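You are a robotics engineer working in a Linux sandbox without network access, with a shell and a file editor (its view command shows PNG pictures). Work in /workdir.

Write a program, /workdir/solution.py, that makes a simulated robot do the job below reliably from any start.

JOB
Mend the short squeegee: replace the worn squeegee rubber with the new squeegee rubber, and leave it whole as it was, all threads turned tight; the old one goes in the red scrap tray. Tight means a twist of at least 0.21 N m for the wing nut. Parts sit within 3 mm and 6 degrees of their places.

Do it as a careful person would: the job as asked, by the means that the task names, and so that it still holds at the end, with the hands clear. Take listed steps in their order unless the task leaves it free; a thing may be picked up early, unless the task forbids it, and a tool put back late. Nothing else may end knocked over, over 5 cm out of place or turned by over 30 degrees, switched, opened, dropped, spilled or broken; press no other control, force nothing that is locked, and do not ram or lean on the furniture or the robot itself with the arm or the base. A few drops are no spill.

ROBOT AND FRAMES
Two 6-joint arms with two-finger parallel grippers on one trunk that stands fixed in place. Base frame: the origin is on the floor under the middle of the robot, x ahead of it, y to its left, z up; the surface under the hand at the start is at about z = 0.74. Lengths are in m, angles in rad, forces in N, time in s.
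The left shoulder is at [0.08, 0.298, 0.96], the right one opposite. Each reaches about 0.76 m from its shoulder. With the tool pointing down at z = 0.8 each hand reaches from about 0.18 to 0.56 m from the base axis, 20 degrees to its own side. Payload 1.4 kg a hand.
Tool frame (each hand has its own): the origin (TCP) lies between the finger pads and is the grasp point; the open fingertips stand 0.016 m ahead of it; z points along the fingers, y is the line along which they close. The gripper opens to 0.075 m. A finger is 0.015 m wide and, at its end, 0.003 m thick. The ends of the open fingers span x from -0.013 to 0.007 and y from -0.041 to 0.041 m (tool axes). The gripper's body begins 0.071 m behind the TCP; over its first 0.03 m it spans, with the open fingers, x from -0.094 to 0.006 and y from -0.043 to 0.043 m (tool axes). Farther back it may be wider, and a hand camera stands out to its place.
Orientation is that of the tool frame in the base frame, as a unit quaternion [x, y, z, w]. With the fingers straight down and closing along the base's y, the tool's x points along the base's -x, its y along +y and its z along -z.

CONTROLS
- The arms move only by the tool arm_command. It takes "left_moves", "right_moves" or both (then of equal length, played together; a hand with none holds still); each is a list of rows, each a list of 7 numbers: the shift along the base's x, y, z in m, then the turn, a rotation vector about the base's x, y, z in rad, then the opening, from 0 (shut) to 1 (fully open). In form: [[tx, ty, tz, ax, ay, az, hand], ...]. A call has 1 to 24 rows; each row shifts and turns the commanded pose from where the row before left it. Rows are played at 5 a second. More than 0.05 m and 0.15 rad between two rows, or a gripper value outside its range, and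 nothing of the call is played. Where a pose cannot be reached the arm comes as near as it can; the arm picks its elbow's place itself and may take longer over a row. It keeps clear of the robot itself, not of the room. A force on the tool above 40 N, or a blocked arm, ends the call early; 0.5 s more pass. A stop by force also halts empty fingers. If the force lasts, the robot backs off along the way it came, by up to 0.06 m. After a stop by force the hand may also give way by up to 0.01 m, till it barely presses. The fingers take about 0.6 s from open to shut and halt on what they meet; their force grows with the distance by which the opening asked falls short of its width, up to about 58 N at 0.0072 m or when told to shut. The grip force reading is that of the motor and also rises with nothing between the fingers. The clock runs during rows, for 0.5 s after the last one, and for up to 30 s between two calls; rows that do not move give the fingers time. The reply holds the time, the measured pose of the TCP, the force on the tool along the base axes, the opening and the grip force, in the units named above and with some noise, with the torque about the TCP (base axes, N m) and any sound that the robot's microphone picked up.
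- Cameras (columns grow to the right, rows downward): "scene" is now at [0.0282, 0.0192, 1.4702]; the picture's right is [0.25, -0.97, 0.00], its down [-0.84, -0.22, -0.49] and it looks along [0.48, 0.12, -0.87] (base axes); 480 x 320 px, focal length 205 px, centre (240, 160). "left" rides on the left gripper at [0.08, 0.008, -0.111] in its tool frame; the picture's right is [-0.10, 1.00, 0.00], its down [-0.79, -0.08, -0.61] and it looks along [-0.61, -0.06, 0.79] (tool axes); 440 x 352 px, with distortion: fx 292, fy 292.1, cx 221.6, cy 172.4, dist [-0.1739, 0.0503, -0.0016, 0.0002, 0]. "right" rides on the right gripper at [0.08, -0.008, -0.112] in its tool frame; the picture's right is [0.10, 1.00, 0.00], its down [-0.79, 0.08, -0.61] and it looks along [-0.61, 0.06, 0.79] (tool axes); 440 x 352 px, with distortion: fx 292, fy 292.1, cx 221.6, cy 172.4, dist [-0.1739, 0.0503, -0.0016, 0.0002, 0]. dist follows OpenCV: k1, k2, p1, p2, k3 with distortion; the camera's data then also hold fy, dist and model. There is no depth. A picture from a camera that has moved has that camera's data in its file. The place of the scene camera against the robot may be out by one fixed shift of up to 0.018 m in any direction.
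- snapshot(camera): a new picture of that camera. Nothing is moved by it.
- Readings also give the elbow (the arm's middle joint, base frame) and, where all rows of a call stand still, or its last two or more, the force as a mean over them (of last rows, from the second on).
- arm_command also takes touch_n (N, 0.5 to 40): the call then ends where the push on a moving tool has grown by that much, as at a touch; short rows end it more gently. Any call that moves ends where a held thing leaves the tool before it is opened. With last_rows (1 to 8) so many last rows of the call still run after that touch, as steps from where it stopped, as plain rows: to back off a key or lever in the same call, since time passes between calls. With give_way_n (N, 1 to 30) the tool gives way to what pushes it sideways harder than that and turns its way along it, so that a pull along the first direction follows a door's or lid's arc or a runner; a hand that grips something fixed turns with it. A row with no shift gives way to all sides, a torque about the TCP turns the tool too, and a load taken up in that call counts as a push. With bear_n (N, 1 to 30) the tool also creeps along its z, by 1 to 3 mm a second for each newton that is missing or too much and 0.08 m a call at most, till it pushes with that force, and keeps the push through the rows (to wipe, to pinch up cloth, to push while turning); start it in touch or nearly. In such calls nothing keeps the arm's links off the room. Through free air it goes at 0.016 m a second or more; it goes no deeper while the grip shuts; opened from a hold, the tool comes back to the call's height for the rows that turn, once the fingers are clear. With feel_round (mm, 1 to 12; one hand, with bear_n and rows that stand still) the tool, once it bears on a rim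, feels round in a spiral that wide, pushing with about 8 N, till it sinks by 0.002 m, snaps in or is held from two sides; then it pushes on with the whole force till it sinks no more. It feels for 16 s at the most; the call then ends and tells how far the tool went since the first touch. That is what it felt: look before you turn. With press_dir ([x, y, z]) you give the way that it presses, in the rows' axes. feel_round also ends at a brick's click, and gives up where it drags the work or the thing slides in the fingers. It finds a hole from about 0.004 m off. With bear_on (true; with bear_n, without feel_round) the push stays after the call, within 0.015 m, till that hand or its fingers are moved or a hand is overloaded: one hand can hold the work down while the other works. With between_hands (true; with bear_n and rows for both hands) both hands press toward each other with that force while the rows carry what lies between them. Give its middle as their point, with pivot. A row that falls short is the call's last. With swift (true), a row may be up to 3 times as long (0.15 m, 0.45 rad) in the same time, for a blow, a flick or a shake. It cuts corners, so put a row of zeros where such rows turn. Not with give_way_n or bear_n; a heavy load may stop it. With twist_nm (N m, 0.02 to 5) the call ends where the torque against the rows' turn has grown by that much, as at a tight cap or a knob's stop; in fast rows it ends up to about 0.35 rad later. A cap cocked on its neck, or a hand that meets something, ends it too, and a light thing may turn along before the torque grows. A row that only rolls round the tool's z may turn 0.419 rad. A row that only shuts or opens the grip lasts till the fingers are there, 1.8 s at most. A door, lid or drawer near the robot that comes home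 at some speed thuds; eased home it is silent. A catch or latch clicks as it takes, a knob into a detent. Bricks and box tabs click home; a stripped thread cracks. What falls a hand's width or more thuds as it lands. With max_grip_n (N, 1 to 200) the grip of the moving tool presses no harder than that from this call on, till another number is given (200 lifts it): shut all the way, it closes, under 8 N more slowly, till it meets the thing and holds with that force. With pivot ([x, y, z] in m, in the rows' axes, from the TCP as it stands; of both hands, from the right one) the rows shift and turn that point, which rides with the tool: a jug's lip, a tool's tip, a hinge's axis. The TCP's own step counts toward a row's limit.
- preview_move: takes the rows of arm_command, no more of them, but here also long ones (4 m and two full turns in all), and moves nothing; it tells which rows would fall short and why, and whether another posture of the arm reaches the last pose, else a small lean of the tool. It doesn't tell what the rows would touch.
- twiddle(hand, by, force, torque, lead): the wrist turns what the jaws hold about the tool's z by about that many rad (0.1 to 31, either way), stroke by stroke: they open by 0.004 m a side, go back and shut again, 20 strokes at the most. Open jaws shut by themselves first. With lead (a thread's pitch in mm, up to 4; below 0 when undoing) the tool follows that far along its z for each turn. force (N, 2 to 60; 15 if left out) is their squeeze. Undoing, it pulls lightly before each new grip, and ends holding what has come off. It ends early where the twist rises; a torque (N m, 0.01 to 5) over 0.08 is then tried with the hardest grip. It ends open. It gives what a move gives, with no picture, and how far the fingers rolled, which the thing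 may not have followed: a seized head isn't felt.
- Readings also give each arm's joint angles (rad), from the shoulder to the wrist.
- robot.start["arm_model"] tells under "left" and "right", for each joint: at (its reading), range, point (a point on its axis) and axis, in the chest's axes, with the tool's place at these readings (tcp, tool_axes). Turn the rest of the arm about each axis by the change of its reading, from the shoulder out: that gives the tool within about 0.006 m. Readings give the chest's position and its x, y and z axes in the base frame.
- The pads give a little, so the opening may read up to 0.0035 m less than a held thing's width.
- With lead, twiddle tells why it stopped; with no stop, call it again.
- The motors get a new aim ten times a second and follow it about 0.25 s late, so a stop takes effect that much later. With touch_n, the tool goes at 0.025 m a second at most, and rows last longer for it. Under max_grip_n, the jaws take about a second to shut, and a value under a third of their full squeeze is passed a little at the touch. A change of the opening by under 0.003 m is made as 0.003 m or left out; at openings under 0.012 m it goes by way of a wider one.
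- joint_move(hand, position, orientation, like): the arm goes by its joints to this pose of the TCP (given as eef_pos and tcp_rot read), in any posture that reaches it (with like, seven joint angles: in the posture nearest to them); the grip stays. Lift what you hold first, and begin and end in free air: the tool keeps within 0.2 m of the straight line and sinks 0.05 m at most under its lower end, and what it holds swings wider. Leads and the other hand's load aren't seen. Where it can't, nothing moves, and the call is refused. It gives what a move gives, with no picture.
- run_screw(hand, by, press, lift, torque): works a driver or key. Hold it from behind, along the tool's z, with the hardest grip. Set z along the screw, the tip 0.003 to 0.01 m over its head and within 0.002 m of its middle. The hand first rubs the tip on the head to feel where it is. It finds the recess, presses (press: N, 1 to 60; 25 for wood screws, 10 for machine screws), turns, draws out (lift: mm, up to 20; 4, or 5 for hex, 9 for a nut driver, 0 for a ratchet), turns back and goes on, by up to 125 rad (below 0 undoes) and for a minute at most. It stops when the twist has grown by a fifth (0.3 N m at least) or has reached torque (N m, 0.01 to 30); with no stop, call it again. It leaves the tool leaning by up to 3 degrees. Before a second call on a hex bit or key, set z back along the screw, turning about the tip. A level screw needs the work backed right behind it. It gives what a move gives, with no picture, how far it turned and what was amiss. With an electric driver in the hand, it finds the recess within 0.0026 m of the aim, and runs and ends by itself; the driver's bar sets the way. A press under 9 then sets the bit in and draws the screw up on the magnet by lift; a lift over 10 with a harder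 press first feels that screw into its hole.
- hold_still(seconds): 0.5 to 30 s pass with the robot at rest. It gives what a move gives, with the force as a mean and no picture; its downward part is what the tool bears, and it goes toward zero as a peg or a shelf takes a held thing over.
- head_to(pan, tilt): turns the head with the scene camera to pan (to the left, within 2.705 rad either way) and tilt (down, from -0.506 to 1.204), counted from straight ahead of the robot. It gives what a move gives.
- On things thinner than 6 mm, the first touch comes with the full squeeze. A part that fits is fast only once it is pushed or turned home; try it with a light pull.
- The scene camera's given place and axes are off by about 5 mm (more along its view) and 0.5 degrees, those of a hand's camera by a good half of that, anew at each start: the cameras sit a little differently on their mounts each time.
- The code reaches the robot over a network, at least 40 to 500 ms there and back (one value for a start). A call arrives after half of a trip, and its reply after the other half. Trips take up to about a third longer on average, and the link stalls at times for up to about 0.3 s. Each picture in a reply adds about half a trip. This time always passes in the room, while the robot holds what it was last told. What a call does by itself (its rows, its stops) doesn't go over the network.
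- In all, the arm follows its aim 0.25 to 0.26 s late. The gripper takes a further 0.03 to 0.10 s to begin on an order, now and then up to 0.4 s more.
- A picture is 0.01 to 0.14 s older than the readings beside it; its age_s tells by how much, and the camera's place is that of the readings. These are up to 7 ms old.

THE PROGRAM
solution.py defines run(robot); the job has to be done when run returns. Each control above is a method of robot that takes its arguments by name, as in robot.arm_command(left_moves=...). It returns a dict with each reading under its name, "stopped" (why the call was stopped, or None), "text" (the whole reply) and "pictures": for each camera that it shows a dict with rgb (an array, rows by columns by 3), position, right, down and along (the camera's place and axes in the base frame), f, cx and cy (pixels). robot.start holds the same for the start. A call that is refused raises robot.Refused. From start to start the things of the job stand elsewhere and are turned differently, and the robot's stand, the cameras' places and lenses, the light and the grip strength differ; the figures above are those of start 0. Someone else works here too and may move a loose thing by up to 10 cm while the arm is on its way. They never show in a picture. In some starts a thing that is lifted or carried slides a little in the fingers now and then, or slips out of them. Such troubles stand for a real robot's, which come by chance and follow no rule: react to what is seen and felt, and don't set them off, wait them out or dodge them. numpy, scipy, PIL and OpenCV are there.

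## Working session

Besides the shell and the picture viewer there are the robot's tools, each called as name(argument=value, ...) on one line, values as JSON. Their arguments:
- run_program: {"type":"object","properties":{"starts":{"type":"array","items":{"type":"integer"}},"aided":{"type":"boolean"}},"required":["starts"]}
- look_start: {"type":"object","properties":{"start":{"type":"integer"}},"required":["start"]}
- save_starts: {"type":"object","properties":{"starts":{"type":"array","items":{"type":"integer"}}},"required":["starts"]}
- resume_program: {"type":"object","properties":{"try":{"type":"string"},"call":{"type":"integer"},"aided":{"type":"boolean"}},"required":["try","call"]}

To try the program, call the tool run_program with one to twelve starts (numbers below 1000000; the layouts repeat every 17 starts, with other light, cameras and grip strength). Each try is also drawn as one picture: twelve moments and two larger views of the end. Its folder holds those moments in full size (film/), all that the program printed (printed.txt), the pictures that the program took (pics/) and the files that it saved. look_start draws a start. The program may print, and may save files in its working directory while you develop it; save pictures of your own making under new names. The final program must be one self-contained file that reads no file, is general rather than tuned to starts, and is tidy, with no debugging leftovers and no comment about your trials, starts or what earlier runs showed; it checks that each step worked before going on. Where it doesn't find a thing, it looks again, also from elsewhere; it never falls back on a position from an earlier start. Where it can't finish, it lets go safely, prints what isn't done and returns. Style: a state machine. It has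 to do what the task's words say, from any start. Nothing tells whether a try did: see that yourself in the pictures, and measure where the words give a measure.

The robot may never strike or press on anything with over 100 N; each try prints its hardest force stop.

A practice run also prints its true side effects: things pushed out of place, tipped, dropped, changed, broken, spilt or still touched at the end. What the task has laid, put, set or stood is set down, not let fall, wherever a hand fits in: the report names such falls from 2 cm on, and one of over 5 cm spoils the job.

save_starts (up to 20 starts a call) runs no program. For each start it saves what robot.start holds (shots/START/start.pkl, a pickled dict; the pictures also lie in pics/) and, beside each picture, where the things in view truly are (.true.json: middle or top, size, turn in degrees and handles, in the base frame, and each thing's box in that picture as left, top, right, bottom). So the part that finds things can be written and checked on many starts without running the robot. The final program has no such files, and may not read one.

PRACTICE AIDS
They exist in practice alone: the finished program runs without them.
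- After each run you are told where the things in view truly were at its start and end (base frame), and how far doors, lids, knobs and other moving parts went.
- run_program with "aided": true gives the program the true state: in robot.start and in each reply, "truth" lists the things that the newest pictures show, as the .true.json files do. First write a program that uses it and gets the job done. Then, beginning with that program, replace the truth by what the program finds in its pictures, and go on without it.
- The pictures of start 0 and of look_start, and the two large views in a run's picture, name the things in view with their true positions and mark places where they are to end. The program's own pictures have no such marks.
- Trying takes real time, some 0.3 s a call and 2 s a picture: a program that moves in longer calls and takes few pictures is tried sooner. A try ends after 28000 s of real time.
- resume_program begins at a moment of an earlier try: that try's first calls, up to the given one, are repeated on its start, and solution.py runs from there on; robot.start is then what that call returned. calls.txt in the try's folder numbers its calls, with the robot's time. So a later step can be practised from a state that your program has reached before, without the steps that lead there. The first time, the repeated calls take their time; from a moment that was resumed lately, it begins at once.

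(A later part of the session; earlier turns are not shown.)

```bash
cd /workdir; cat src/d_arm.py src/e_cell.py
```

```text
# ---------------------------------------------------------------- the arms

class Chain:
    """The joints of one arm; its tool frames lie between the fingertips."""

    def __init__(self, model, chest):
        self.used = [i for i, axis in enumerate(model["axis"]) if np.linalg.norm(axis) > 0.5]
        self.at = np.array(model["at"])[self.used]
        self.range = np.array(model["range"])[self.used]
        self.points = apply(chest, np.array(model["point"])[self.used])
        self.axes = unit(np.array(model["axis"], float)[self.used]) @ chest[:3, :3].T
        axes = Rotation.from_matrix(np.array(model["tool_axes"]).T).as_matrix()
        self.tool = chest @ frame(model["tcp"], axes) @ frame((0, 0, TIP))

    def forward(self, q):
        T, axes, points = np.eye(4), [], []
        for axis, point, angle in zip(self.axes, self.points, q - self.at):
            axes.append(T[:3, :3] @ axis)
            points.append(apply(T, point))
            R = turn(axis * angle)
            T = T @ frame(point - R @ point, R)
        T = T @ self.tool
        return T, np.c_[np.cross(axes, T[:3, 3] - points), axes].T

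    def inverse(self, T, q):
        """The joint angles for T, from the guess q, and whether they reach it."""
        for _ in range(40):
            now, J = self.forward(q)
            e = gap(T, now)
            if abs(e).max() < 2e-5:
                return q, True
            step = np.linalg.solve(J.T @ J + 2e-6 * np.eye(6), J.T @ e)
            q = q + step * min(1.0, 0.4 / abs(step).max())
            q[2] = max(q[2], 0.05)
        return q, False


class Hand:
    """One arm. It learns from its pictures how its true poses differ from its readings."""
    # Joint offsets, sag of three joints, the work frame's place, the tool's seat against its camera.
    SPREAD = np.r_[[0.04] * 6, [0.04] * 3, [0.02] * 3, 0.004, 0.004, 0.06, [0.0008] * 3, [0.005] * 3]

    def __init__(self, robot, side):
        self.robot, self.side = robot, side
        self.sign = 1 if side == "left" else -1
        start = robot.start
        self.chain = Chain(start["arm_model"][side], frame(start["chest position"], np.array(start["chest axes"]).T))
        self.note(start)
        self.opening = self.width
        self.mount = inv(self.read) @ View(start["pictures"][side]).read
        self.load = None
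        self.parked = False
        self.pose = np.zeros(5)
        self.forget()

    def forget(self):
        """Begins with the plain readings."""
        self.work = frame((0, 0, -BOARD_TOP))
        self.camera_shift = np.eye(4)
        self.errors, self.unread = np.zeros(len(self.SPREAD)), np.zeros(6)
        self.sights, self.tone = [], None
        self.take_pose()

    def note(self, reply):
        def value(name):
            return reply[f"{self.side}_{name}"]

        self.reply = reply
        self.read = frame(value("eef_pos"), Rotation.from_quat(value("tcp_rot")).as_matrix()) @ frame((0, 0, TIP))
        self.q = np.array(value("joint angles"))[self.chain.used]
        self.width, self.squeeze = value("width"), value("gripper_force")
        self.force = np.array(reply.get(f"{self.side}_mean force", value("ft_force")))
        self.moment = np.array(value("moment"))

    # -- readings and true poses

    def bend(self, J):
        return self.errors[:6] + np.r_[0, self.errors[6:9] * J[2, 1:4], 0, 0]

    def model(self, read, q):
        """The true pose at a reading, and its derivative by the errors."""
        plain, J = self.chain.forward(q)
        bent, K = self.chain.forward(q + self.bend(J))
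        outer = twist(self.errors[9:15]) @ self.work
        T = outer @ bent @ inv(plain) @ read @ twist(self.errors[15:])
        K = np.kron(np.eye(2), outer[:3, :3]) @ K
        lever = np.eye(6)
        lever[:3, 3:] = np.cross(T[:3, 3], np.eye(3))
        return T, np.c_[K, K[:, 1:4] * J[2, 1:4], lever, np.kron(np.eye(2), T[:3, :3])]

    def reading_for(self, T, q):
        """The reading at which the tool truly is at T, its joint angles, and whether the arm gets there."""
        bent = inv(twist(self.errors[9:15]) @ self.work) @ T @ inv(twist(self.errors[15:]))
        q, reached = self.chain.inverse(bent, q)
        now, J = self.chain.forward(q)
        q = q - self.bend(J)
        return self.chain.forward(q)[0] @ inv(now) @ bent, q, reached

    def believed(self):
        return self.model(self.read, self.q)[0]

    def where(self):
        """The tool's true pose: the readings, and what the last picture showed beyond them."""
        return nudged(self.believed(), self.unread)

    def twisting(self):
        """The torque with which the wrist strives to turn clockwise, its own friction included."""
        return (self.moment[2] - gap(self.aim, self.read)[5] * WRIST_STIFFNESS) / 2

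    def learn(self, rounds=2):
        noise = np.repeat([0.001, 0.003], 3)
        for _ in range(rounds):
            A, g = np.diag(self.SPREAD ** -2.0), -self.errors / self.SPREAD ** 2
            for k, (view, q) in enumerate(self.sights):
                T, J = self.model(view.read @ inv(self.mount), q)
                e = gap(self.tool_in(view), T) / noise
                J = J / noise[:, None]
                weight = 1 / (1 + e @ e / 30) if k < len(self.sights) - 1 and len(self.sights) > 8 else 1.0
                A, g = A + weight * J.T @ J, g + weight * J.T @ e
            self.errors = self.errors + np.linalg.solve(A, g)

    def tool_in(self, view):
        return view.T @ inv(self.mount) @ self.camera_shift

    def picture(self):
        """A picture, with the camera's pose as the readings suggest it."""
        view = View(self.robot.snapshot(camera=self.side)["pictures"][self.side])
        view.T = self.model(view.read @ inv(self.mount), self.q)[0] @ inv(self.camera_shift) @ self.mount
        view.tone = self.tone
        return view

    def calibrate_camera(self, views):
        """Finds where the fingertips are before the camera: they alone stay dark in all pictures. Tells whether it did."""
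        view, image = views[-1], np.percentile([darkness(v) for v in views], 30, axis=0).astype(np.float32)
        saved, outline = view.T, finger_outline(self.width)
        view.T = self.mount
        uv, normal = outline_pixels(view, np.eye(4), outline)
        steps = np.stack(np.meshgrid(*[np.arange(-20, 21)] * 2), -1).reshape(-1, 1, 2)
        contrast = sample(image, uv + steps - 2 * normal) - sample(image, uv + steps + 2 * normal)
        best = steps[np.argmax(np.clip(contrast, -30, 30).sum(1)), 0]
        guess = frame(self.mount[:3, :2] @ (best / view.f) * inv(self.mount)[2, 3])
        x, share = fit_outline([(view, image, lambda T: outline, None)], lambda y: guess @ twist(y),
                               np.repeat([0.004, 0.004], 3), (5, 3, 2, 2))
        view.T = saved
        if share > 0.75:
            self.camera_shift = guess @ twist(x)
        return share > 0.75

    # -- reach

    def shoulder(self):
        return apply(self.work, self.chain.points[0] + (0, 0, 0.04))

    def bearing(self, point):
        """The direction from the shoulder to a point; the wrist turns equally far to both sides of it."""
        return np.arctan2(*(point[:2] - self.shoulder()[:2])[::-1])

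    def cant(self, pose):
        """The small turn toward the shoulder that keeps the elbow bent at the edge of the arm's reach."""
        arm = apply(tool_frame(pose), (-0.044, 0, -0.25)) - self.shoulder()
        return unit(np.cross(arm, (0, 0, 1))) * np.clip((np.linalg.norm(arm) - 0.522) / 0.25, 0, 0.1)

    def frame_of(self, pose):
        return nudged(tool_frame(pose), np.r_[0, 0, 0, self.cant(pose)])

    def guess_joints(self, pose):
        bearing = self.bearing(pose)
        return np.array([-self.sign * (bearing - yaw_of(self.work)), 0.7, 1.3, 1.1, np.pi / 2, self.sign * (pose[3] - bearing)])

    def margin(self, pose):
        """How far the joints stay from their limits and the elbow from straight; below zero, out of reach."""
        _, q, reached = self.reading_for(self.frame_of(pose), self.guess_joints(pose))
        spare = np.minimum(q - self.chain.range[:, 0], self.chain.range[:, 1] - q) - 0.05
        return min(spare.min(), (spare[2] - 0.1) / 4 - np.linalg.norm(self.cant(pose))) if reached else -1.0

    # -- moving

    def take_pose(self):
        """Goes on from where the tool is."""
        self.pose = np.r_[pose_of(self.where(), self.sign * (self.q[5] - self.q[0]) + yaw_of(self.work))[:4], self.pose[4]]
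        self.aim, self.trim = self.read, gap(self.believed(), self.frame_of(self.pose))

    def send(self, rows, **options):
        """Plays rows. Returns why they ended early, or None."""
        for k in range(0, len(rows), 24):
            self.note(self.robot.arm_command(**{f"{self.side}_moves": np.asarray(rows[k:k + 24]).tolist()}, **options))
            why = self.reply["stopped"] or ("out of reach" if "out of reach" in self.reply["text"] else None)
            if why:
                self.take_pose()
                return why
        return None

    def rows_to(self, pose, trim, pace, spin):
        delta, q, rows = pose - self.pose, self.q, []
        n = int(np.ceil(max(np.linalg.norm(delta[:3]) / pace, np.linalg.norm(delta[3:]) / spin, 1)))
        aims = [self.reading_for(nudged(self.frame_of(self.pose), self.trim), q)[0]]
        for s in np.arange(1, n + 1) / n:
            aim, q, _ = self.reading_for(nudged(self.frame_of(self.pose + s * delta), self.trim + s * (trim - self.trim)), q)
            aims.append(aim)
        tcp = [aim @ frame((0, 0, -TIP)) for aim in aims]
        lag = gap(tcp[0], self.aim @ frame((0, 0, -TIP)))
        last = self.aim @ frame((0, 0, -TIP))
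        for k in range(1, n + 1):
            target = nudged(tcp[k], -lag * (1 - k / n))
            step = gap(target, last)
            parts = int(np.ceil(max(np.linalg.norm(step[:3]) / 0.049, np.linalg.norm(step[3:]) / max(0.149, spin * 1.04), 1)))
            rows += [np.r_[step / parts, min(1.0, self.opening / FULL_OPEN)]] * parts
            last = target
        self.pose, self.trim, self.aim = pose, trim, aims[-1]
        return rows

    def move(self, *poses, trim=None, pace=0.035, spin=0.14, rest=0, **options):
        """Goes through the poses in straight lines. Returns why it ended early, or None."""
        rows = []
        for pose in poses:
            rows += self.rows_to(np.array(pose, float), self.trim if trim is None else trim, pace, spin)
        rows += [np.r_[np.zeros(6), rows[-1][6]]] * rest
        if spin > 0.15:
            options["swift"] = True
        return self.send(rows, **options)

    def miss(self):
        return gap(self.frame_of(self.pose), self.where())

    def correct(self, pose, gain=(0.7, 0.7, 0.8)):
        """Goes on to pose, making up for most of what the tool now misses."""
        trim = self.trim + self.miss() * np.r_[gain, 0.6, 0.6, 0.6]
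        return self.move(pose, trim=np.clip(trim, -TRIM_LIMIT, TRIM_LIMIT), pace=0.004, rest=2)

    def jaws(self, opening, **options):
        self.opening = opening
        return self.send([np.r_[np.zeros(6), min(1.0, opening / FULL_OPEN)]], **options)

    def shifted(self, x=0.0, y=0.0, z=0.0, yaw=0.0):
        return self.pose + (x, y, z, yaw, 0)


# ---------------------------------------------------------------- the workplace

class Cell:
    """The two hands, the board's map, and looking."""
    # The left hand's poses for mapping the board: x, y, z and yaw in degrees. The right hand's are mirrored.
    SURVEY = [(-0.07, 0.03, 0.15, 0), (-0.07, 0.1, 0.14, -40), (-0.03, 0.06, 0.11, -90), (-0.05, 0.2, 0.12, -80),
              (-0.07, 0.24, 0.13, 0), (-0.01, 0.14, 0.08, 30), (-0.085, 0.08, 0.07, 0), (-0.085, 0.0, 0.07, -90)]

    def __init__(self, robot):
        self.robot = robot
        self.hands = [Hand(robot, "left"), Hand(robot, "right")]
        self.board = Board()

    def other(self, hand):
        return self.hands[hand is self.hands[0]]

    def park(self, hand):
        """Takes a hand up and aside."""
        p = apply(twist(hand.errors[9:15]) @ hand.work, (0.24, 0.36 * hand.sign, BOARD_TOP + 0.19))
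        self.rise(hand, 0.065)
        hand.unread = np.zeros(6)
        hand.move((*p, yaw_of(hand.work), 0), trim=np.zeros(6), pace=0.045, spin=0.2)
        hand.parked = True

    def find_squeegee_from_afar(self):
        """Sets the work frame roughly, from the head's camera."""
        for head in (None, (0.0, 1.0), (0.35, 0.95), (-0.35, 0.95), (0.0, 0.7)):
            if head:
                for hand in self.hands:
                    if not hand.parked:
                        self.park(hand)
                self.robot.head_to(pan=head[0], tilt=head[1])
            view = View(self.robot.snapshot(camera="scene")["pictures"]["scene"])
            view.T = frame((0, 0, -BOARD_TOP)) @ view.read
            ground = np.stack(np.meshgrid(np.linspace(0.2, 0.65, 40), np.linspace(-0.4, 0.4, 60), 0), -1).reshape(-1, 3)
            uv = view.pixels(ground)
            ground, (u, v) = ground[view.inside(uv)], uv[view.inside(uv)].round().astype(int).T
            bright = view.lightness[v, u] > np.percentile(view.lightness[v, u], 60) - 0.3
            warm = view.warmth[v, u] > np.percentile(view.warmth[v, u][bright], 10) + 0.2
            if (bright & warm).sum() < 50:
                continue
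            view.tone = view.tone_at(ground[bright & warm])
            T, fit = find_pattern([view], BAR_TOP, (0.42, 0.0), 0.35, np.arange(-45, 46, 3) * DEG, SQUEEGEE_PATTERN, 0.003)
            print(f"head camera: squeegee at {T[:2, 3].round(3)}, fit {fit:.2f}")
            if fit > 0.45:
                for hand in self.hands:
                    hand.work = inv(frame((0, 0, BOARD_TOP - BAR_TOP)) @ T)
                    hand.take_pose()
                return
        raise Trouble("the squeegee was not found")

    def rebase(self, origin, scale=1.0):
        self.board.rebase(origin, scale)
        for hand in self.hands:
            hand.work = inv(origin) @ hand.work
            hand.learn(3)
            hand.take_pose()

    def centre_on_bar(self):
        """Ties the work frame and its scale to the clamp bar as it lies on the studs."""
        rough, _ = find_pattern(self.board.views, BAR_TOP, (0, 0), 0.04, np.arange(-8, 8.1) * DEG, SQUEEGEE_PATTERN, 0.001)
        rough[2, 3] = 0

        def place(x):
            return rough @ flat_frame(x[0], x[1], 0, x[2]) @ np.diag([1 + x[3]] * 3 + [1]) @ frame((0, 0, BAR_TOP - BAR_HALF[2]))

        shots = [(v, darkness(v), box_shape(v, BAR_HALF), v.hidden) for v in self.board.views
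                 if v.inside(v.pixels([(0, -0.03, BAR_TOP), (0, 0.03, BAR_TOP)])).any()]
        x, share = fit_outline(shots, place, (0.004, 0.004, 0.03, 0.03), (8, 6, 4, 2, 2))
        print(f"bar: off by {(place(x)[:2, 3] * 1000).round(1)} mm, {x[2] / DEG:.2f} degrees, scale {x[3] * 100:.2f} %, share {share:.2f}")
        if share < 0.4:
            raise Trouble("the clamp bar was not made out")
        self.rebase(rough @ flat_frame(x[0], x[1], 0, x[2]), 1 + x[3])

    def finger_mask(self, hand, view):
        T, mask = hand.tool_in(view), np.zeros((view.h, view.w), np.uint8)
        for s in (-1, 1):
            for (z0, back0, thick0), (z1, back1, thick1) in (((0.001, -0.007, 0.004), (-0.02, -0.025, 0.008)),
                                                             ((-0.02, -0.025, 0.008), (-0.07, -0.07, 0.03))):
                P = [(x, s * (hand.width / 2 + y), z) for z, back, thick in ((z0, back0, thick0), (z1, back1, thick1))
                     for x in (back, 0.007) for y in (-0.0005, thick)]
                cv2.fillConvexPoly(mask, cv2.convexHull(view.pixels(apply(T, P)).round().astype(np.int32)), 1)
        mask[int(view.pixels(apply(T, (0.007, 0, -0.075)))[1]):] = 1
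        return cv2.dilate(mask, disk(2))

    def within_reach(self, hand, pose):
        """The pose, drawn toward the shoulder as far as needed."""
        pose = np.array(pose, float)
        for _ in range(20):
            if hand.margin(pose) > 0.05:
                break
            pose[:2] += 0.015 * unit((hand.shoulder() - pose[:3])[:2])
        return pose

    def survey(self):
        """Maps the board with both hands' cameras, and learns the arms' errors on the way."""
        front = np.stack(np.meshgrid(np.linspace(-0.14, -0.05, 20), np.linspace(-0.3, 0.3, 60), 0), -1).reshape(-1, 3)
        first = max(self.hands, key=lambda h: h.margin((-0.06, 0, 0.15, 0, 0)))
        for hand in (first, self.other(first)):
            s, hand.parked = hand.sign, False
            for x, y, z, yaw in self.SURVEY:
                hand.move(self.within_reach(hand, (x, s * y, z, s * yaw * DEG, 0)), rest=1)
                view = hand.picture()
                if hand.tone is None:
                    view.tone = hand.tone = view.tone_at(front)
                view.hidden = self.finger_mask(hand, view)
                if not self.board.views:
                    T, fit = find_pattern([view], BAR_TOP, (0, 0), 0.07, np.arange(-12, 12.1, 1) * DEG, SQUEEGEE_PATTERN, 0.001)
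                    print(f"hand camera: squeegee at {T[:2, 3].round(3)}, fit {fit:.2f}")
                    if fit < 0.3:
                        continue
                    view.T = inv(frame((0, 0, -BAR_TOP)) @ T) @ view.T
                    view.mark_wood(0.006)
                elif not self.board.locate(view, 0.06 if len(hand.sights) < 3 else 0.025):
                    print("survey: picture not placed", hand.side, x, y)
                    continue
                self.board.views.append(view)
                hand.sights.append((view, hand.q))
                self.board.adjust(3 if len(self.board.views) < 5 else 0)
                if len(self.board.views) == 3:
                    self.centre_on_bar()
                hand.learn(3)
            if len(hand.sights) < 5 or not hand.calibrate_camera([view for view, _ in hand.sights]):
                raise Trouble(f"the {hand.side} hand could not find its bearings")
            hand.learn(3)
            if hand is first:
                self.park(hand)
        self.board.adjust(4)
        self.centre_on_bar()

    def look(self, hand):
        """A picture. It is sure where the board told its camera's pose; else that rests on the readings."""
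        view = hand.picture()
        guess = view.T
        for reach in (0.008, 0.02):
            view.T = guess
            if self.board.locate(view, reach) and np.linalg.norm(gap(view.T, guess) * np.repeat([1, 0.2], 3)) < 0.015:
                view.sure = True
                break
        else:
            view.T = guess
        view.hidden = self.finger_mask(hand, view)
        view.tool = hand.tool_in(view)
        hand.unread = gap(view.tool, hand.believed())
        return view

    def check(self, hand, why):
        """Raises Trouble where a move ended early or the load has left the fingers."""
        part = hand.load
        if part and why:
            hand.jaws(0)
        if part and hand.width < 0.002:
            hand.load = None
            part.T = flat_frame(*(hand.where() @ part.held)[:2, 3], 0, yaw_of(hand.where() @ part.held))
            part.lost = True
            raise Trouble(f"the {part.name} slipped out of the fingers")
        if why:
            raise Trouble(f"the {hand.side} arm was stopped: {why}")

    def rise(self, hand, height):
        """Goes straight up to at least that height; a load goes in short steps, so that it draws off the studs freely."""
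        if not hand.load and hand.pose[2] < height - 0.002:
            self.check(hand, hand.move(np.r_[hand.pose[:2], height, hand.pose[3:]], trim=hand.trim / 2, pace=0.008))
        for _ in range(12):
            if hand.where()[2, 3] > height - (0.003 if hand.load else 0.01):
                break
            self.check(hand, hand.correct(hand.shifted(z=np.clip(height - hand.pose[2], 0, 0.007)), (0.8, 0.8, 0.5)))

    def travel(self, hand, pose, opening=None):
        """Goes up, across and down to pose, with the other hand out of the way."""
        other = self.other(hand)
        if not other.parked:
            self.park(other)
        hand.parked = False
        height = CARRY_HEIGHT + GRIP_HEIGHT if hand.load else 0.065
        self.rise(hand, height)
        hand.opening = hand.opening if opening is None else opening
        hand.unread = np.zeros(6)
        above = np.r_[pose[:2], max(height, pose[2]), pose[3:]]
        trim = np.r_[0, 0, np.clip(hand.trim[2] / 2, 0, 0.004), 0, 0, 0]
        pace, spin = (0.015, 0.14) if hand.load else (0.03, 0.25)
        self.check(hand, hand.move(above, trim=trim, pace=pace, spin=spin, rest=1))
        if pose[2] < height - 1e-6:
            self.check(hand, hand.move(pose, pace=0.006, rest=1))

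    def lower(self, hand, pose):
        """Goes down to pose in short steps, or until the hand stops following. Returns how far above pose it is."""
        while hand.pose[2] > pose[2] + 1e-6:
            self.check(hand, hand.correct(np.r_[pose[:2], max(pose[2], hand.pose[2] - 0.003), pose[3:]], (0.5, 0.5, 0)))
            if hand.miss()[2] < -0.0035:
                break
        return hand.where()[2, 3] - pose[2]
```

```bash
cd /workdir; cat src/g_job.py
```

```text
# ---------------------------------------------------------------- handling

class Handling(Cell):
    """Finding, taking, carrying and setting down parts, and turning nuts."""
    FEELERS = np.array([(0, 0), (0, 0), (0, 0), (0, 1), (0, -1), (1, 0), (-1, 0), (0, 2), (0, -2)]) * 0.001

    def __init__(self, robot):
        super().__init__(robot)
        self.holder = Holder()
        self.bar = Slab("clamp bar", "dark", BAR_HALF, 0.0, RUBBER_TOP)
        self.old = Slab("worn rubber", "orange", RUBBER_HALF, RUBBER_HOLE_X, PLATE_TOP)
        self.new = Slab("new rubber", "green", RUBBER_HALF, RUBBER_HOLE_X)
        self.tray = Tray()
        self.nuts = [Nut(1), Nut(-1)]
        self.nuts[0].twin, self.nuts[1].twin = self.nuts[::-1]

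    # -- finding

    def find(self, part, holding=None):
        """Looks for a part from more and more places round where it was last seen."""
        grid = [np.array([x, y]) for x in (-0.17, -0.08, 0.02) for y in np.arange(-0.3, 0.31, 0.1)]
        for place in [part.T[:2, 3]] + sorted(grid, key=lambda p: np.linalg.norm(p - part.T[:2, 3]))[:12]:
            if holding:
                hand, pose = holding, np.r_[place, holding.pose[2:]]
            else:
                hand = min(self.hands, key=lambda h: np.linalg.norm(place - h.shoulder()[:2]) + 0.04 * h.parked)
                pose = np.r_[min(place[0], 0.05), place[1], 0.1, hand.bearing(place), LEAN]
            self.travel(hand, self.within_reach(hand, pose), None if holding else FULL_OPEN)
            if part.spot([self.look_past_load(hand)], 0.14 + np.linalg.norm(place - part.T[:2, 3])):
                return
        raise Trouble(f"the {part.name} was not found")

    def look_past_load(self, hand):
        view = self.look(hand)
        if hand.load:
            hand.load.follow(view)
            view.hidden = view.hidden | hand.load.cover(view)
        return view

    def free_places(self, part):
        """Frames on the bare board before the squeegee, clear of the other parts, the handiest first."""
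        def spine(thing, T):
            return apply(T, [(0, 0, 0)]) if isinstance(thing, Nut) else apply(T @ thing.middle, np.outer(np.linspace(-1, 1, 9), thing.half * (0, 1, 0)))

        others = [p for p in (self.bar, self.old, self.new, self.tray, *self.nuts) if p is not part]
        if isinstance(part, Nut):
            wish, places = (-0.075, 0.06 * part.end), [frame((x, y, 0)) for x in (-0.075, -0.125) for y in np.arange(-0.18, 0.19, 0.03)]
        else:
            wish, places = (-0.13, 0.0), [frame((x - part.middle[0, 3], y, 0)) for x in (-0.13, -0.08) for y in np.arange(-0.24, 0.25, 0.04)]
        clear = [T for T in places
                 if all(np.linalg.norm(spine(part, T)[:, None, :2] - spine(p, p.T)[:, :2], axis=-1).min() > (part.opening + p.opening) / 2 + 0.008
                        for p in others)]
        return sorted(clear, key=lambda T: np.linalg.norm(T[:2, 3] - wish))

    # -- taking

    def holding(self, part):
        return next((hand for hand in self.hands if hand.load is part), None)

    def goal_for(self, grip, part, goal):
        """A nut may face any way at its goal: it is turned to suit the wrist."""
        if isinstance(part, Nut):
            return flat_frame(*goal[:3, 3], grip.hand.bearing(goal[:3, 3]) - grip.angle)
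        return goal

    def plan(self, part, T, goal):
        """The best grip for bringing the part from T to goal, or None."""
        def ease(grip):
            ends = (T, self.goal_for(grip, part, goal))
            poses = [grip.pose(F, up) for F in ends for up in (0, max(0.0, CARRY_HEIGHT - F[2, 3]))]
            return min(0.14, *(grip.hand.margin(p) for p in poses))

        grips = [(grip, ease(grip)) for hand in self.hands for grip in part.grips(hand)]
        grips = [(grip, spare - grip.cost - 0.015 * grip.hand.parked) for grip, spare in grips if spare > 0.0]
        return max(grips, key=lambda g: g[1], default=(None,))[0]

    def close_in(self, grip, part):
        """Brings the open fingers round the part, looking on the way. Tells whether the part stayed where it was."""
        hand, tolerance = grip.hand, np.array([0.002, 0.002, 0.0014])
        self.travel(hand, grip.pose(part.T, part.height + 0.018), part.opening)
        earlier = []
        for k, above in enumerate((part.height + 0.003, 0, 0, 0, 0, 0)):
            before, view = part.T, self.look(hand)
            if not part.spot(earlier + [view]):
                self.find(part)
                return False
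            if k < 2 and isinstance(part, Nut):
                earlier = [view]
            pose = grip.pose(part.T, above)
            off = gap(hand.frame_of(pose), view.tool)
            if apart(part.T, before) > 0.008:
                print(f"the {part.name} is {apart(part.T, before) * 1000:.0f} mm from where it was")
                return False
            if k > 1 and (abs(off[:3]) < tolerance * (1 + (k - 2) / 4)).all():
                return True
            self.check(hand, hand.correct(pose))
        raise Trouble(f"the fingers did not get round the {part.name}")

    def pick(self, part, goal):
        """Takes the part with a hand that can bring it to goal, and lifts it. Returns that hand."""
        if self.holding(part):
            return self.holding(part)
        for _ in range(6):
            if part.lost:
                self.find(part)
            grip = self.plan(part, part.T, goal)
            if grip is None:
                self.hand_over(part, goal)
            elif self.close_in(grip, part):
                break
        else:
            raise Trouble(f"the {part.name} could not be taken")
        hand = grip.hand
        self.check(hand, hand.jaws(0))
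        if not -0.0035 < hand.width - part.width < 0.0015:
            raise Trouble(f"the grip missed the {part.name}")
        part.take(self.look(hand))
        hand.load = part
        self.keep_place(hand)
        self.rise(hand, CARRY_HEIGHT + GRIP_HEIGHT)
        return hand

    def keep_place(self, hand):
        """Makes the place where the tool has come to rest its commanded one, with no push to either side."""
        hand.pose[:3] = hand.where()[:3, 3]
        hand.trim[:3] = -hand.unread[:3]

    def hand_over(self, part, goal):
        """Brings a part to a place from which the other hand can take it on to goal."""
        for place in self.free_places(part):
            if self.plan(part, part.T, place) and self.plan(part, place, goal):
                return self.set_down(self.pick(part, place), place)
        raise Trouble(f"the {part.name} is out of reach")

    # -- placing

    def pose_for(self, hand, goal, z=None):
        """The hand's pose that puts its load at goal, or over it at the height z."""
        part = hand.load
        goal = flat_frame(*goal[:2, 3], goal[2, 3] if z is None else z, yaw_of(goal))
        if isinstance(part, Nut):
            goal = flat_frame(*goal[:3, 3], hand.bearing(goal[:3, 3]) - yaw_of(inv(part.held)))
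        return pose_of(goal @ inv(part.held), hand.bearing(goal[:3, 3]))

    def let_go(self, hand):
        part, hand.load = hand.load, None
        part.T = level(hand.where() @ part.held)
        self.keep_place(hand)
        self.check(hand, hand.jaws(hand.width + 0.011))
        self.check(hand, hand.move(hand.shifted(z=0.012), pace=0.003, rest=1))
        return part

    def set_down(self, hand, goal):
        """Carries the load to goal, lowers it until it rests, and lets go."""
        part = hand.load
        self.travel(hand, self.pose_for(hand, goal, goal[2, 3] + 0.025))
        known = part.follow(self.look(hand))
        self.check(hand, hand.correct(self.pose_for(hand, goal, goal[2, 3] + 0.012)))
        self.check(hand, hand.correct(self.pose_for(hand, goal, goal[2, 3] + (0.005 if known else 0.011))))
        self.lower(hand, self.pose_for(hand, goal, goal[2, 3] - 0.0015))
        self.let_go(hand)
        part.T = flat_frame(*part.T[:2, 3], goal[2, 3], yaw_of(part.T))
        if not part.spot([self.look(hand)]):
            part.lost = True

    def set_aside(self, part):
        hand = self.holding(part)
        for place in self.free_places(part):
            if hand.margin(self.pose_for(hand, place)) > 0.02 if hand else part.lost or self.plan(part, part.T, place):
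                return self.set_down(self.pick(part, place), place)
        raise Trouble(f"there is no free place for the {part.name}")

    def measure_studs(self, hand, end, foot):
        """Finds the stud at that end, or both for 0, from across and from along the squeegee."""
        for height in (0.07, 0.085):
            views = []
            for yaw in (0, -hand.sign * np.pi / 2):
                self.travel(hand, self.within_reach(hand, (0, end * STUD_Y, height, yaw, LEAN)), FULL_OPEN)
                views.append(self.look(hand))
            if all(view.sure for view in views) and self.holder.spot(views, (end,) if end else (-1, 1), foot):
                return
        raise Trouble("the studs were not made out")

    def enter_studs(self, hand, end):
        """Brings the holes of the load onto the tops of the studs; where it lands on them, it tries again a little aside."""
        part = hand.load
        for feeler in self.FEELERS:
            goal = self.holder.stud(end) @ frame((*feeler, 0))
            self.rise(hand, CARRY_HEIGHT + GRIP_HEIGHT)
            self.check(hand, hand.move(self.pose_for(hand, goal, STUD_TOP + 0.016), pace=0.004))
            self.check(hand, hand.move(self.pose_for(hand, goal, STUD_TOP + 0.011), pace=0.004, rest=2))
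            for z in (0.008, 0.0045, 0.0015, -0.003):
                if not part.follow(self.look(hand)) and z > 0.004:
                    return False
                print("over studs", (gap(part.T, goal) * np.repeat([1000, 1 / DEG], 3)).round(2), hand.force)
                self.check(hand, hand.correct(self.pose_for(hand, goal, STUD_TOP + z), (0.8, 0.8, 0.8)))
            if self.lower(hand, self.pose_for(hand, goal, STUD_TOP - 0.005)) < 0.003:
                hand.pose[:2] -= feeler
                return True
        return False

    def put_on_studs(self, part, end, seat):
        """Lowers a part over the stud at that end, or over both for 0, until it rests at the height seat."""
        if not self.holding(part):
            grip = self.plan(part, part.T, self.holder.stud(end, seat))
            self.measure_studs(grip.hand if grip else min(self.hands, key=lambda h: h.parked), end, min(seat, BAR_TOP))
        hand = self.pick(part, self.holder.stud(end, seat))
        if not end:
            self.travel(hand, self.pose_for(hand, self.holder.stud(0) @ frame((-0.04, 0, 0)), CARRY_HEIGHT))
            part.follow(self.look(hand))
        self.travel(hand, self.pose_for(hand, self.holder.stud(end), CARRY_HEIGHT))
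        if not self.enter_studs(hand, end):
            self.set_aside(part)
            raise Trouble(f"the {part.name} did not go onto the studs and was set down")
        short = self.lower(hand, self.pose_for(hand, self.holder.stud(end), seat - 0.0015))
        print("short of seat", short, hand.force)
        if short > 0.006:
            raise Trouble(f"the {part.name} sticks on the studs")
        self.let_go(hand)
        part.T = flat_frame(*self.holder.stud(end)[:2, 3], seat, yaw_of(part.T))
        return hand

    # -- turning nuts

    def turning_hand(self, nut):
        def ease(hand):
            p = self.holder.stud(nut.end, THREAD_START)[:3, 3]
            return min(0.14, *(hand.margin(np.r_[p, hand.bearing(p) + a, LEAN]) for a in (-np.pi / 2, 0, np.pi / 2))) - 0.015 * hand.parked

        return max(self.hands, key=ease)

    def nut_pose(self, hand, nut, angle, above=0.0):
        """The hand's pose at the nut on its stud, turned by angle from the middle of the wrist's range."""
        x, y, z = nut.T[:3, 3]
        return np.array([x, y, max(z + 0.004, BAR_TOP + 0.0055) + above, hand.bearing(nut.T[:3, 3]) + angle, LEAN])

    def gauge(self, hand, nut):
        """Measures how high a nut sits on its stud and how its wings stand, from two sides.

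        Returns the wrist's own friction in turning clockwise from the one to the other."""
        self.travel_short(hand, self.nut_pose(hand, nut, np.pi / 3, 0.018))
        views, drag = [self.look(hand)], []
        for angle in (0, -np.pi / 6, -np.pi / 3):
            self.check(hand, hand.move(self.nut_pose(hand, nut, angle, 0.018), rest=2))
            drag.append(hand.twisting())
        views.append(self.look(hand))
        T = flat_frame(*self.holder.stud(nut.end)[:2, 3], (BAR_TOP + THREAD_START) / 2, yaw_of(nut.T))
        T, fit = nut.match(views, T, 0.003, np.pi / 2, 0.004)
        print(f"nut {nut.end}: {(T[:3, 3] * 1000).round(2)} {yaw_of(T) / DEG:.0f} fit {fit:.2f} drag {np.round(drag, 2)}")
        if fit < 0.22:
            raise Trouble("the wing nut was not seen on its stud")
        nut.T = T
        return np.mean(drag)

    def travel_short(self, hand, pose):
        """Goes to a pose above a nut, directly where the hand is at that nut already."""
        if hand.parked or np.linalg.norm(hand.pose[:2] - pose[:2]) > 0.008:
            return self.travel(hand, pose, SWING_OPEN)
        self.check(hand, hand.jaws(SWING_OPEN))
        self.check(hand, hand.move(np.r_[pose[:3], hand.pose[3:]], pace=0.006))
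        self.check(hand, hand.move(pose, spin=0.3, rest=1))

    def strokes(self, hand, nut, sense, count):
        """Grips a nut by its hub count times over, and yields each time the angle by which the wrist can turn it.

        The sense is 1 for undoing and -1 for doing up."""
        begin = np.clip(wrap(sense * (yaw_of(nut.T) - hand.bearing(nut.T[:3, 3])) + 0.2, np.pi) - 0.2, -np.pi / 2, np.pi / 2)
        self.check(hand, hand.move(self.nut_pose(hand, nut, sense * begin, 0.018), spin=0.3))
        self.check(hand, hand.move(self.nut_pose(hand, nut, sense * begin, 0.008), pace=0.004, rest=1))
        self.look(hand)
        self.check(hand, hand.correct(self.nut_pose(hand, nut, sense * begin)))
        trim = hand.trim
        for k in range(count):
            pose = self.nut_pose(hand, nut, sense * begin)
            if k:
                self.check(hand, hand.jaws(SWING_OPEN))
                self.check(hand, hand.move(pose, trim=trim, spin=0.35, rest=1))
            first = hand.miss()[:3]
            for _ in range(4):
                if (abs(hand.miss()[:3]) < (0.0018, 0.0018, 0.0013)).all():
                    break
                self.check(hand, hand.correct(pose))
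            trim = hand.trim
            print("stroke", k, (first * 1000).round(1), (hand.miss()[:3] * 1000).round(1), _, end=" ")
            self.check(hand, hand.jaws(0))
            if not -0.0035 < hand.width - nut.width < 0.0015:
                raise Trouble("the grip missed the hub of the wing nut")
            yield np.pi / 2 - begin
            print("w", hand.width, "F", hand.force, "tw %.2f" % hand.twisting())
            begin = -np.pi / 2

    def swing(self, hand, nut, angle, **options):
        """Turns the gripped nut about its stud, and follows its thread. Returns why it ended early, or None."""
        arm, climb = hand.where()[:3, 3] - nut.T[:3, 3], angle * PITCH / (2 * np.pi)
        poses = [hand.pose + np.r_[(turn((0, 0, s * angle)) - np.eye(3)) @ arm + (0, 0, s * climb * (1 if angle > 0 else 2)), s * angle, 0]
                 for s in np.linspace(0, 1, int(abs(angle) / 0.7) + 2)[1:]]
        why = hand.move(*poses, **options)
        nut.T = flat_frame(*nut.T[:2, 3], np.clip(nut.T[2, 3] + climb, BAR_TOP, THREAD_START), hand.pose[3])
        return why

    def undo(self, hand, nut, count):
        for angle in self.strokes(hand, nut, 1, count):
            self.check(hand, self.swing(hand, nut, angle, spin=0.33, rest=1))

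    def run_down(self, hand, nut, count):
        """Does a nut up briskly by half turns. Tells whether it ran freely."""
        return not any(self.swing(hand, nut, -angle, spin=0.3, rest=1, twist_nm=TIGHT * 0.8) for angle in self.strokes(hand, nut, -1, count))

    def tighten(self, hand, nut, drag):
        """Does a nut up in steps that grow shorter as the twist rises. Tells whether it became tight."""
        spare = TIGHT / 4
        for left in self.strokes(hand, nut, -1, 5):
            while left > 1e-6:
                step = min(left, np.clip(0.9 * spare / NUT_STIFFNESS + 2 * DEG, 4 * DEG, 35 * DEG))
                self.check(hand, self.swing(hand, nut, -step, rest=2))
                left, spare = left - step, min(TIGHT + drag - hand.twisting(), spare + 0.12)
                print("%.0f:%.2f" % (step / DEG, hand.twisting() - drag), end=" ")
                if spare < 0:
                    print("tight")
                    return True
        return False


# ---------------------------------------------------------------- the job

class Job(Handling):
    """The state machine. Each state does one step, checks it, and names the next state."""
    STEPS = {"survey_bench": "find the squeegee and the parts", "unscrew_nut": "unscrew the wing nuts",
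             "remove_nut": "take the wing nuts off", "remove_bar": "take the clamp bar off",
             "scrap_old": "put the worn rubber in the scrap tray", "fit_new": "fit the new rubber",
             "fit_bar": "put the clamp bar back", "fit_nut": "put the wing nuts back",
             "tighten_nut": "tighten the wing nuts", "inspect": "check the mended squeegee"}
    TRIES = 6

    def __init__(self, robot):
        super().__init__(robot)
        self.state, self.nut = "survey_bench", self.nuts[0]
        self.failures = {}

    def run(self):
        while self.state in self.STEPS:
            self.step()
        self.finish()

    def step(self):
        try:
            self.state = getattr(self, self.state)()
        except (Trouble, self.robot.Refused) as trouble:
            print(f"{self.STEPS[self.state]}: {trouble}")
            key = self.state, self.nut.end
            self.failures[key] = self.failures.get(key, 0) + 1
            self.recover()
            if self.failures[key] >= self.TRIES:
                names = list(self.STEPS)
                print("not done: " + "; ".join(self.STEPS[name] for name in names[names.index(self.state):]))
                self.state = "given_up"

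    def recover(self):
        """Frees a hand that has no load from whatever it grips, and takes it up."""
        for hand in self.hands:
            if not hand.parked:
                hand.take_pose()
                if not hand.load and hand.opening < 0.01:
                    hand.jaws(min(FULL_OPEN, max(hand.width + 0.012, 0.03)))
                hand.move(hand.shifted(z=max(0.0, CARRY_HEIGHT + GRIP_HEIGHT - hand.pose[2])), pace=0.004)

    def finish(self):
        for hand in self.hands:
            try:
                if hand.load:
                    self.set_aside(hand.load)
                if not hand.parked:
                    self.park(hand)
            except (Trouble, self.robot.Refused) as trouble:
                print(f"clearing the {hand.side} hand: {trouble}")
        if self.state == "done":
            print("done: the new rubber is clamped, both wing nuts are tight, and the worn rubber is in the scrap tray")

    def survey_bench(self):
        self.board = Board()
        for hand in self.hands:
            hand.forget()
        self.find_squeegee_from_afar()
        self.survey()
        for part in (self.new, self.tray):
            part.lost = True
            if not part.spot(self.board.views, 0.36):
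                self.find(part)
            print(part.name, (part.T[:3, 3] * 1000).round(1), yaw_of(part.T) / DEG)
        return "unscrew_nut"

    def unscrew_nut(self):
        nut = self.nut
        hand = self.turning_hand(nut)
        self.gauge(hand, nut)
        for _ in range(5):
            before = nut.T[2, 3]
            count = max(0, int(np.ceil((THREAD_START - before) / PITCH * 2))) + 3
            self.undo(hand, nut, count)
            self.gauge(hand, nut)
            if THREAD_START - 0.001 < nut.T[2, 3] < before + (count - 1) * PITCH / 2 - 0.0003:
                return "remove_nut"
        raise Trouble("the wing nut does not come free")

    def remove_nut(self):
        self.set_aside(self.nut)
        if self.nut is self.nuts[0]:
            self.nut = self.nuts[1]
            return "unscrew_nut"
        return "remove_bar"

    def remove_bar(self):
        self.set_aside(self.bar)
        return "scrap_old"

    def place_in_tray(self):
        T = self.tray.T @ frame((-self.old.middle[0, 3], 0, TRAY_FLOOR))
        return min((T, self.old.turned(T)), key=lambda F: abs(wrap(yaw_of(F) - yaw_of(self.old.T))))

    def scrap_old(self):
        hand = self.pick(self.old, self.place_in_tray())
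        for _ in range(4):
            before, views = self.tray.T, []
            for shift in ((-0.07, 0.04, 0), (0, 0, 0)):
                self.travel(hand, self.within_reach(hand, self.pose_for(hand, frame(shift) @ self.place_in_tray(), CARRY_HEIGHT)))
                views.append(self.look_past_load(hand))
            if not self.tray.spot(views):
                self.find(self.tray, hand)
            elif apart(self.tray.T, before) < 0.01:
                break
        else:
            raise Trouble("the scrap tray was not made out")
        print("tray", (self.tray.T[:3, 3] * 1000).round(1), yaw_of(self.tray.T) / DEG)
        if hand.margin(self.pose_for(hand, self.place_in_tray())) < 0:
            self.set_aside(self.old)
            raise Trouble("the scrap tray is out of reach with this grip")
        self.set_down(hand, self.place_in_tray())
        print("old", self.old.lost, (gap(self.old.T, self.place_in_tray()) * np.repeat([1000, 1 / DEG], 3)).round(2))
        if not self.tray.holds(self.old):
            raise Trouble("the worn rubber does not lie in the scrap tray")
        return "fit_new"

    def fit_slab(self, part, seat):
        hand = self.put_on_studs(part, 0, seat)
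        seen = part.spot([self.look(hand)], 0.03)
        print(part.name, seen, (gap(part.T, self.holder.stud(0, seat)) * np.repeat([1000, 1 / DEG], 3)).round(2))
        if not seen or (abs(gap(part.T, self.holder.stud(0, seat))[:3]) > (0.003, 0.005, 0.004)).any():
            raise Trouble(f"the {part.name} does not lie on its seat")

    def fit_new(self):
        self.fit_slab(self.new, PLATE_TOP)
        return "fit_bar"

    def fit_bar(self):
        self.fit_slab(self.bar, RUBBER_TOP)
        self.nut = self.nuts[1]
        return "fit_nut"

    def fit_nut(self):
        self.put_on_studs(self.nut, self.nut.end, THREAD_START)
        return "tighten_nut"

    def tighten_nut(self):
        nut = self.nut
        hand = self.turning_hand(nut)
        drag = self.gauge(hand, nut)
        for _ in range(6):
            free = int((nut.T[2, 3] - BAR_TOP - 0.0007) / PITCH * 2)
            stiff = not self.run_down(hand, nut, free) if free > 1 else self.tighten(hand, nut, drag)
            drag = self.gauge(hand, nut)
            if stiff and nut.T[2, 3] > BAR_TOP + 0.0012:
                self.undo(hand, nut, 4)
                raise Trouble("the wing nut binds before it is down")
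            if stiff and free <= 1:
                self.nut = self.nuts[0]
                return "fit_nut" if nut is self.nuts[1] else "inspect"
        raise Trouble("the wing nut does not become tight")

    def inspect(self):
        nut = self.nuts[1]
        hand = self.turning_hand(nut)
        self.tighten(hand, nut, self.gauge(hand, nut))
        self.gauge(hand, nut)
        return "done"


def run(robot):
    Job(robot).run()
```

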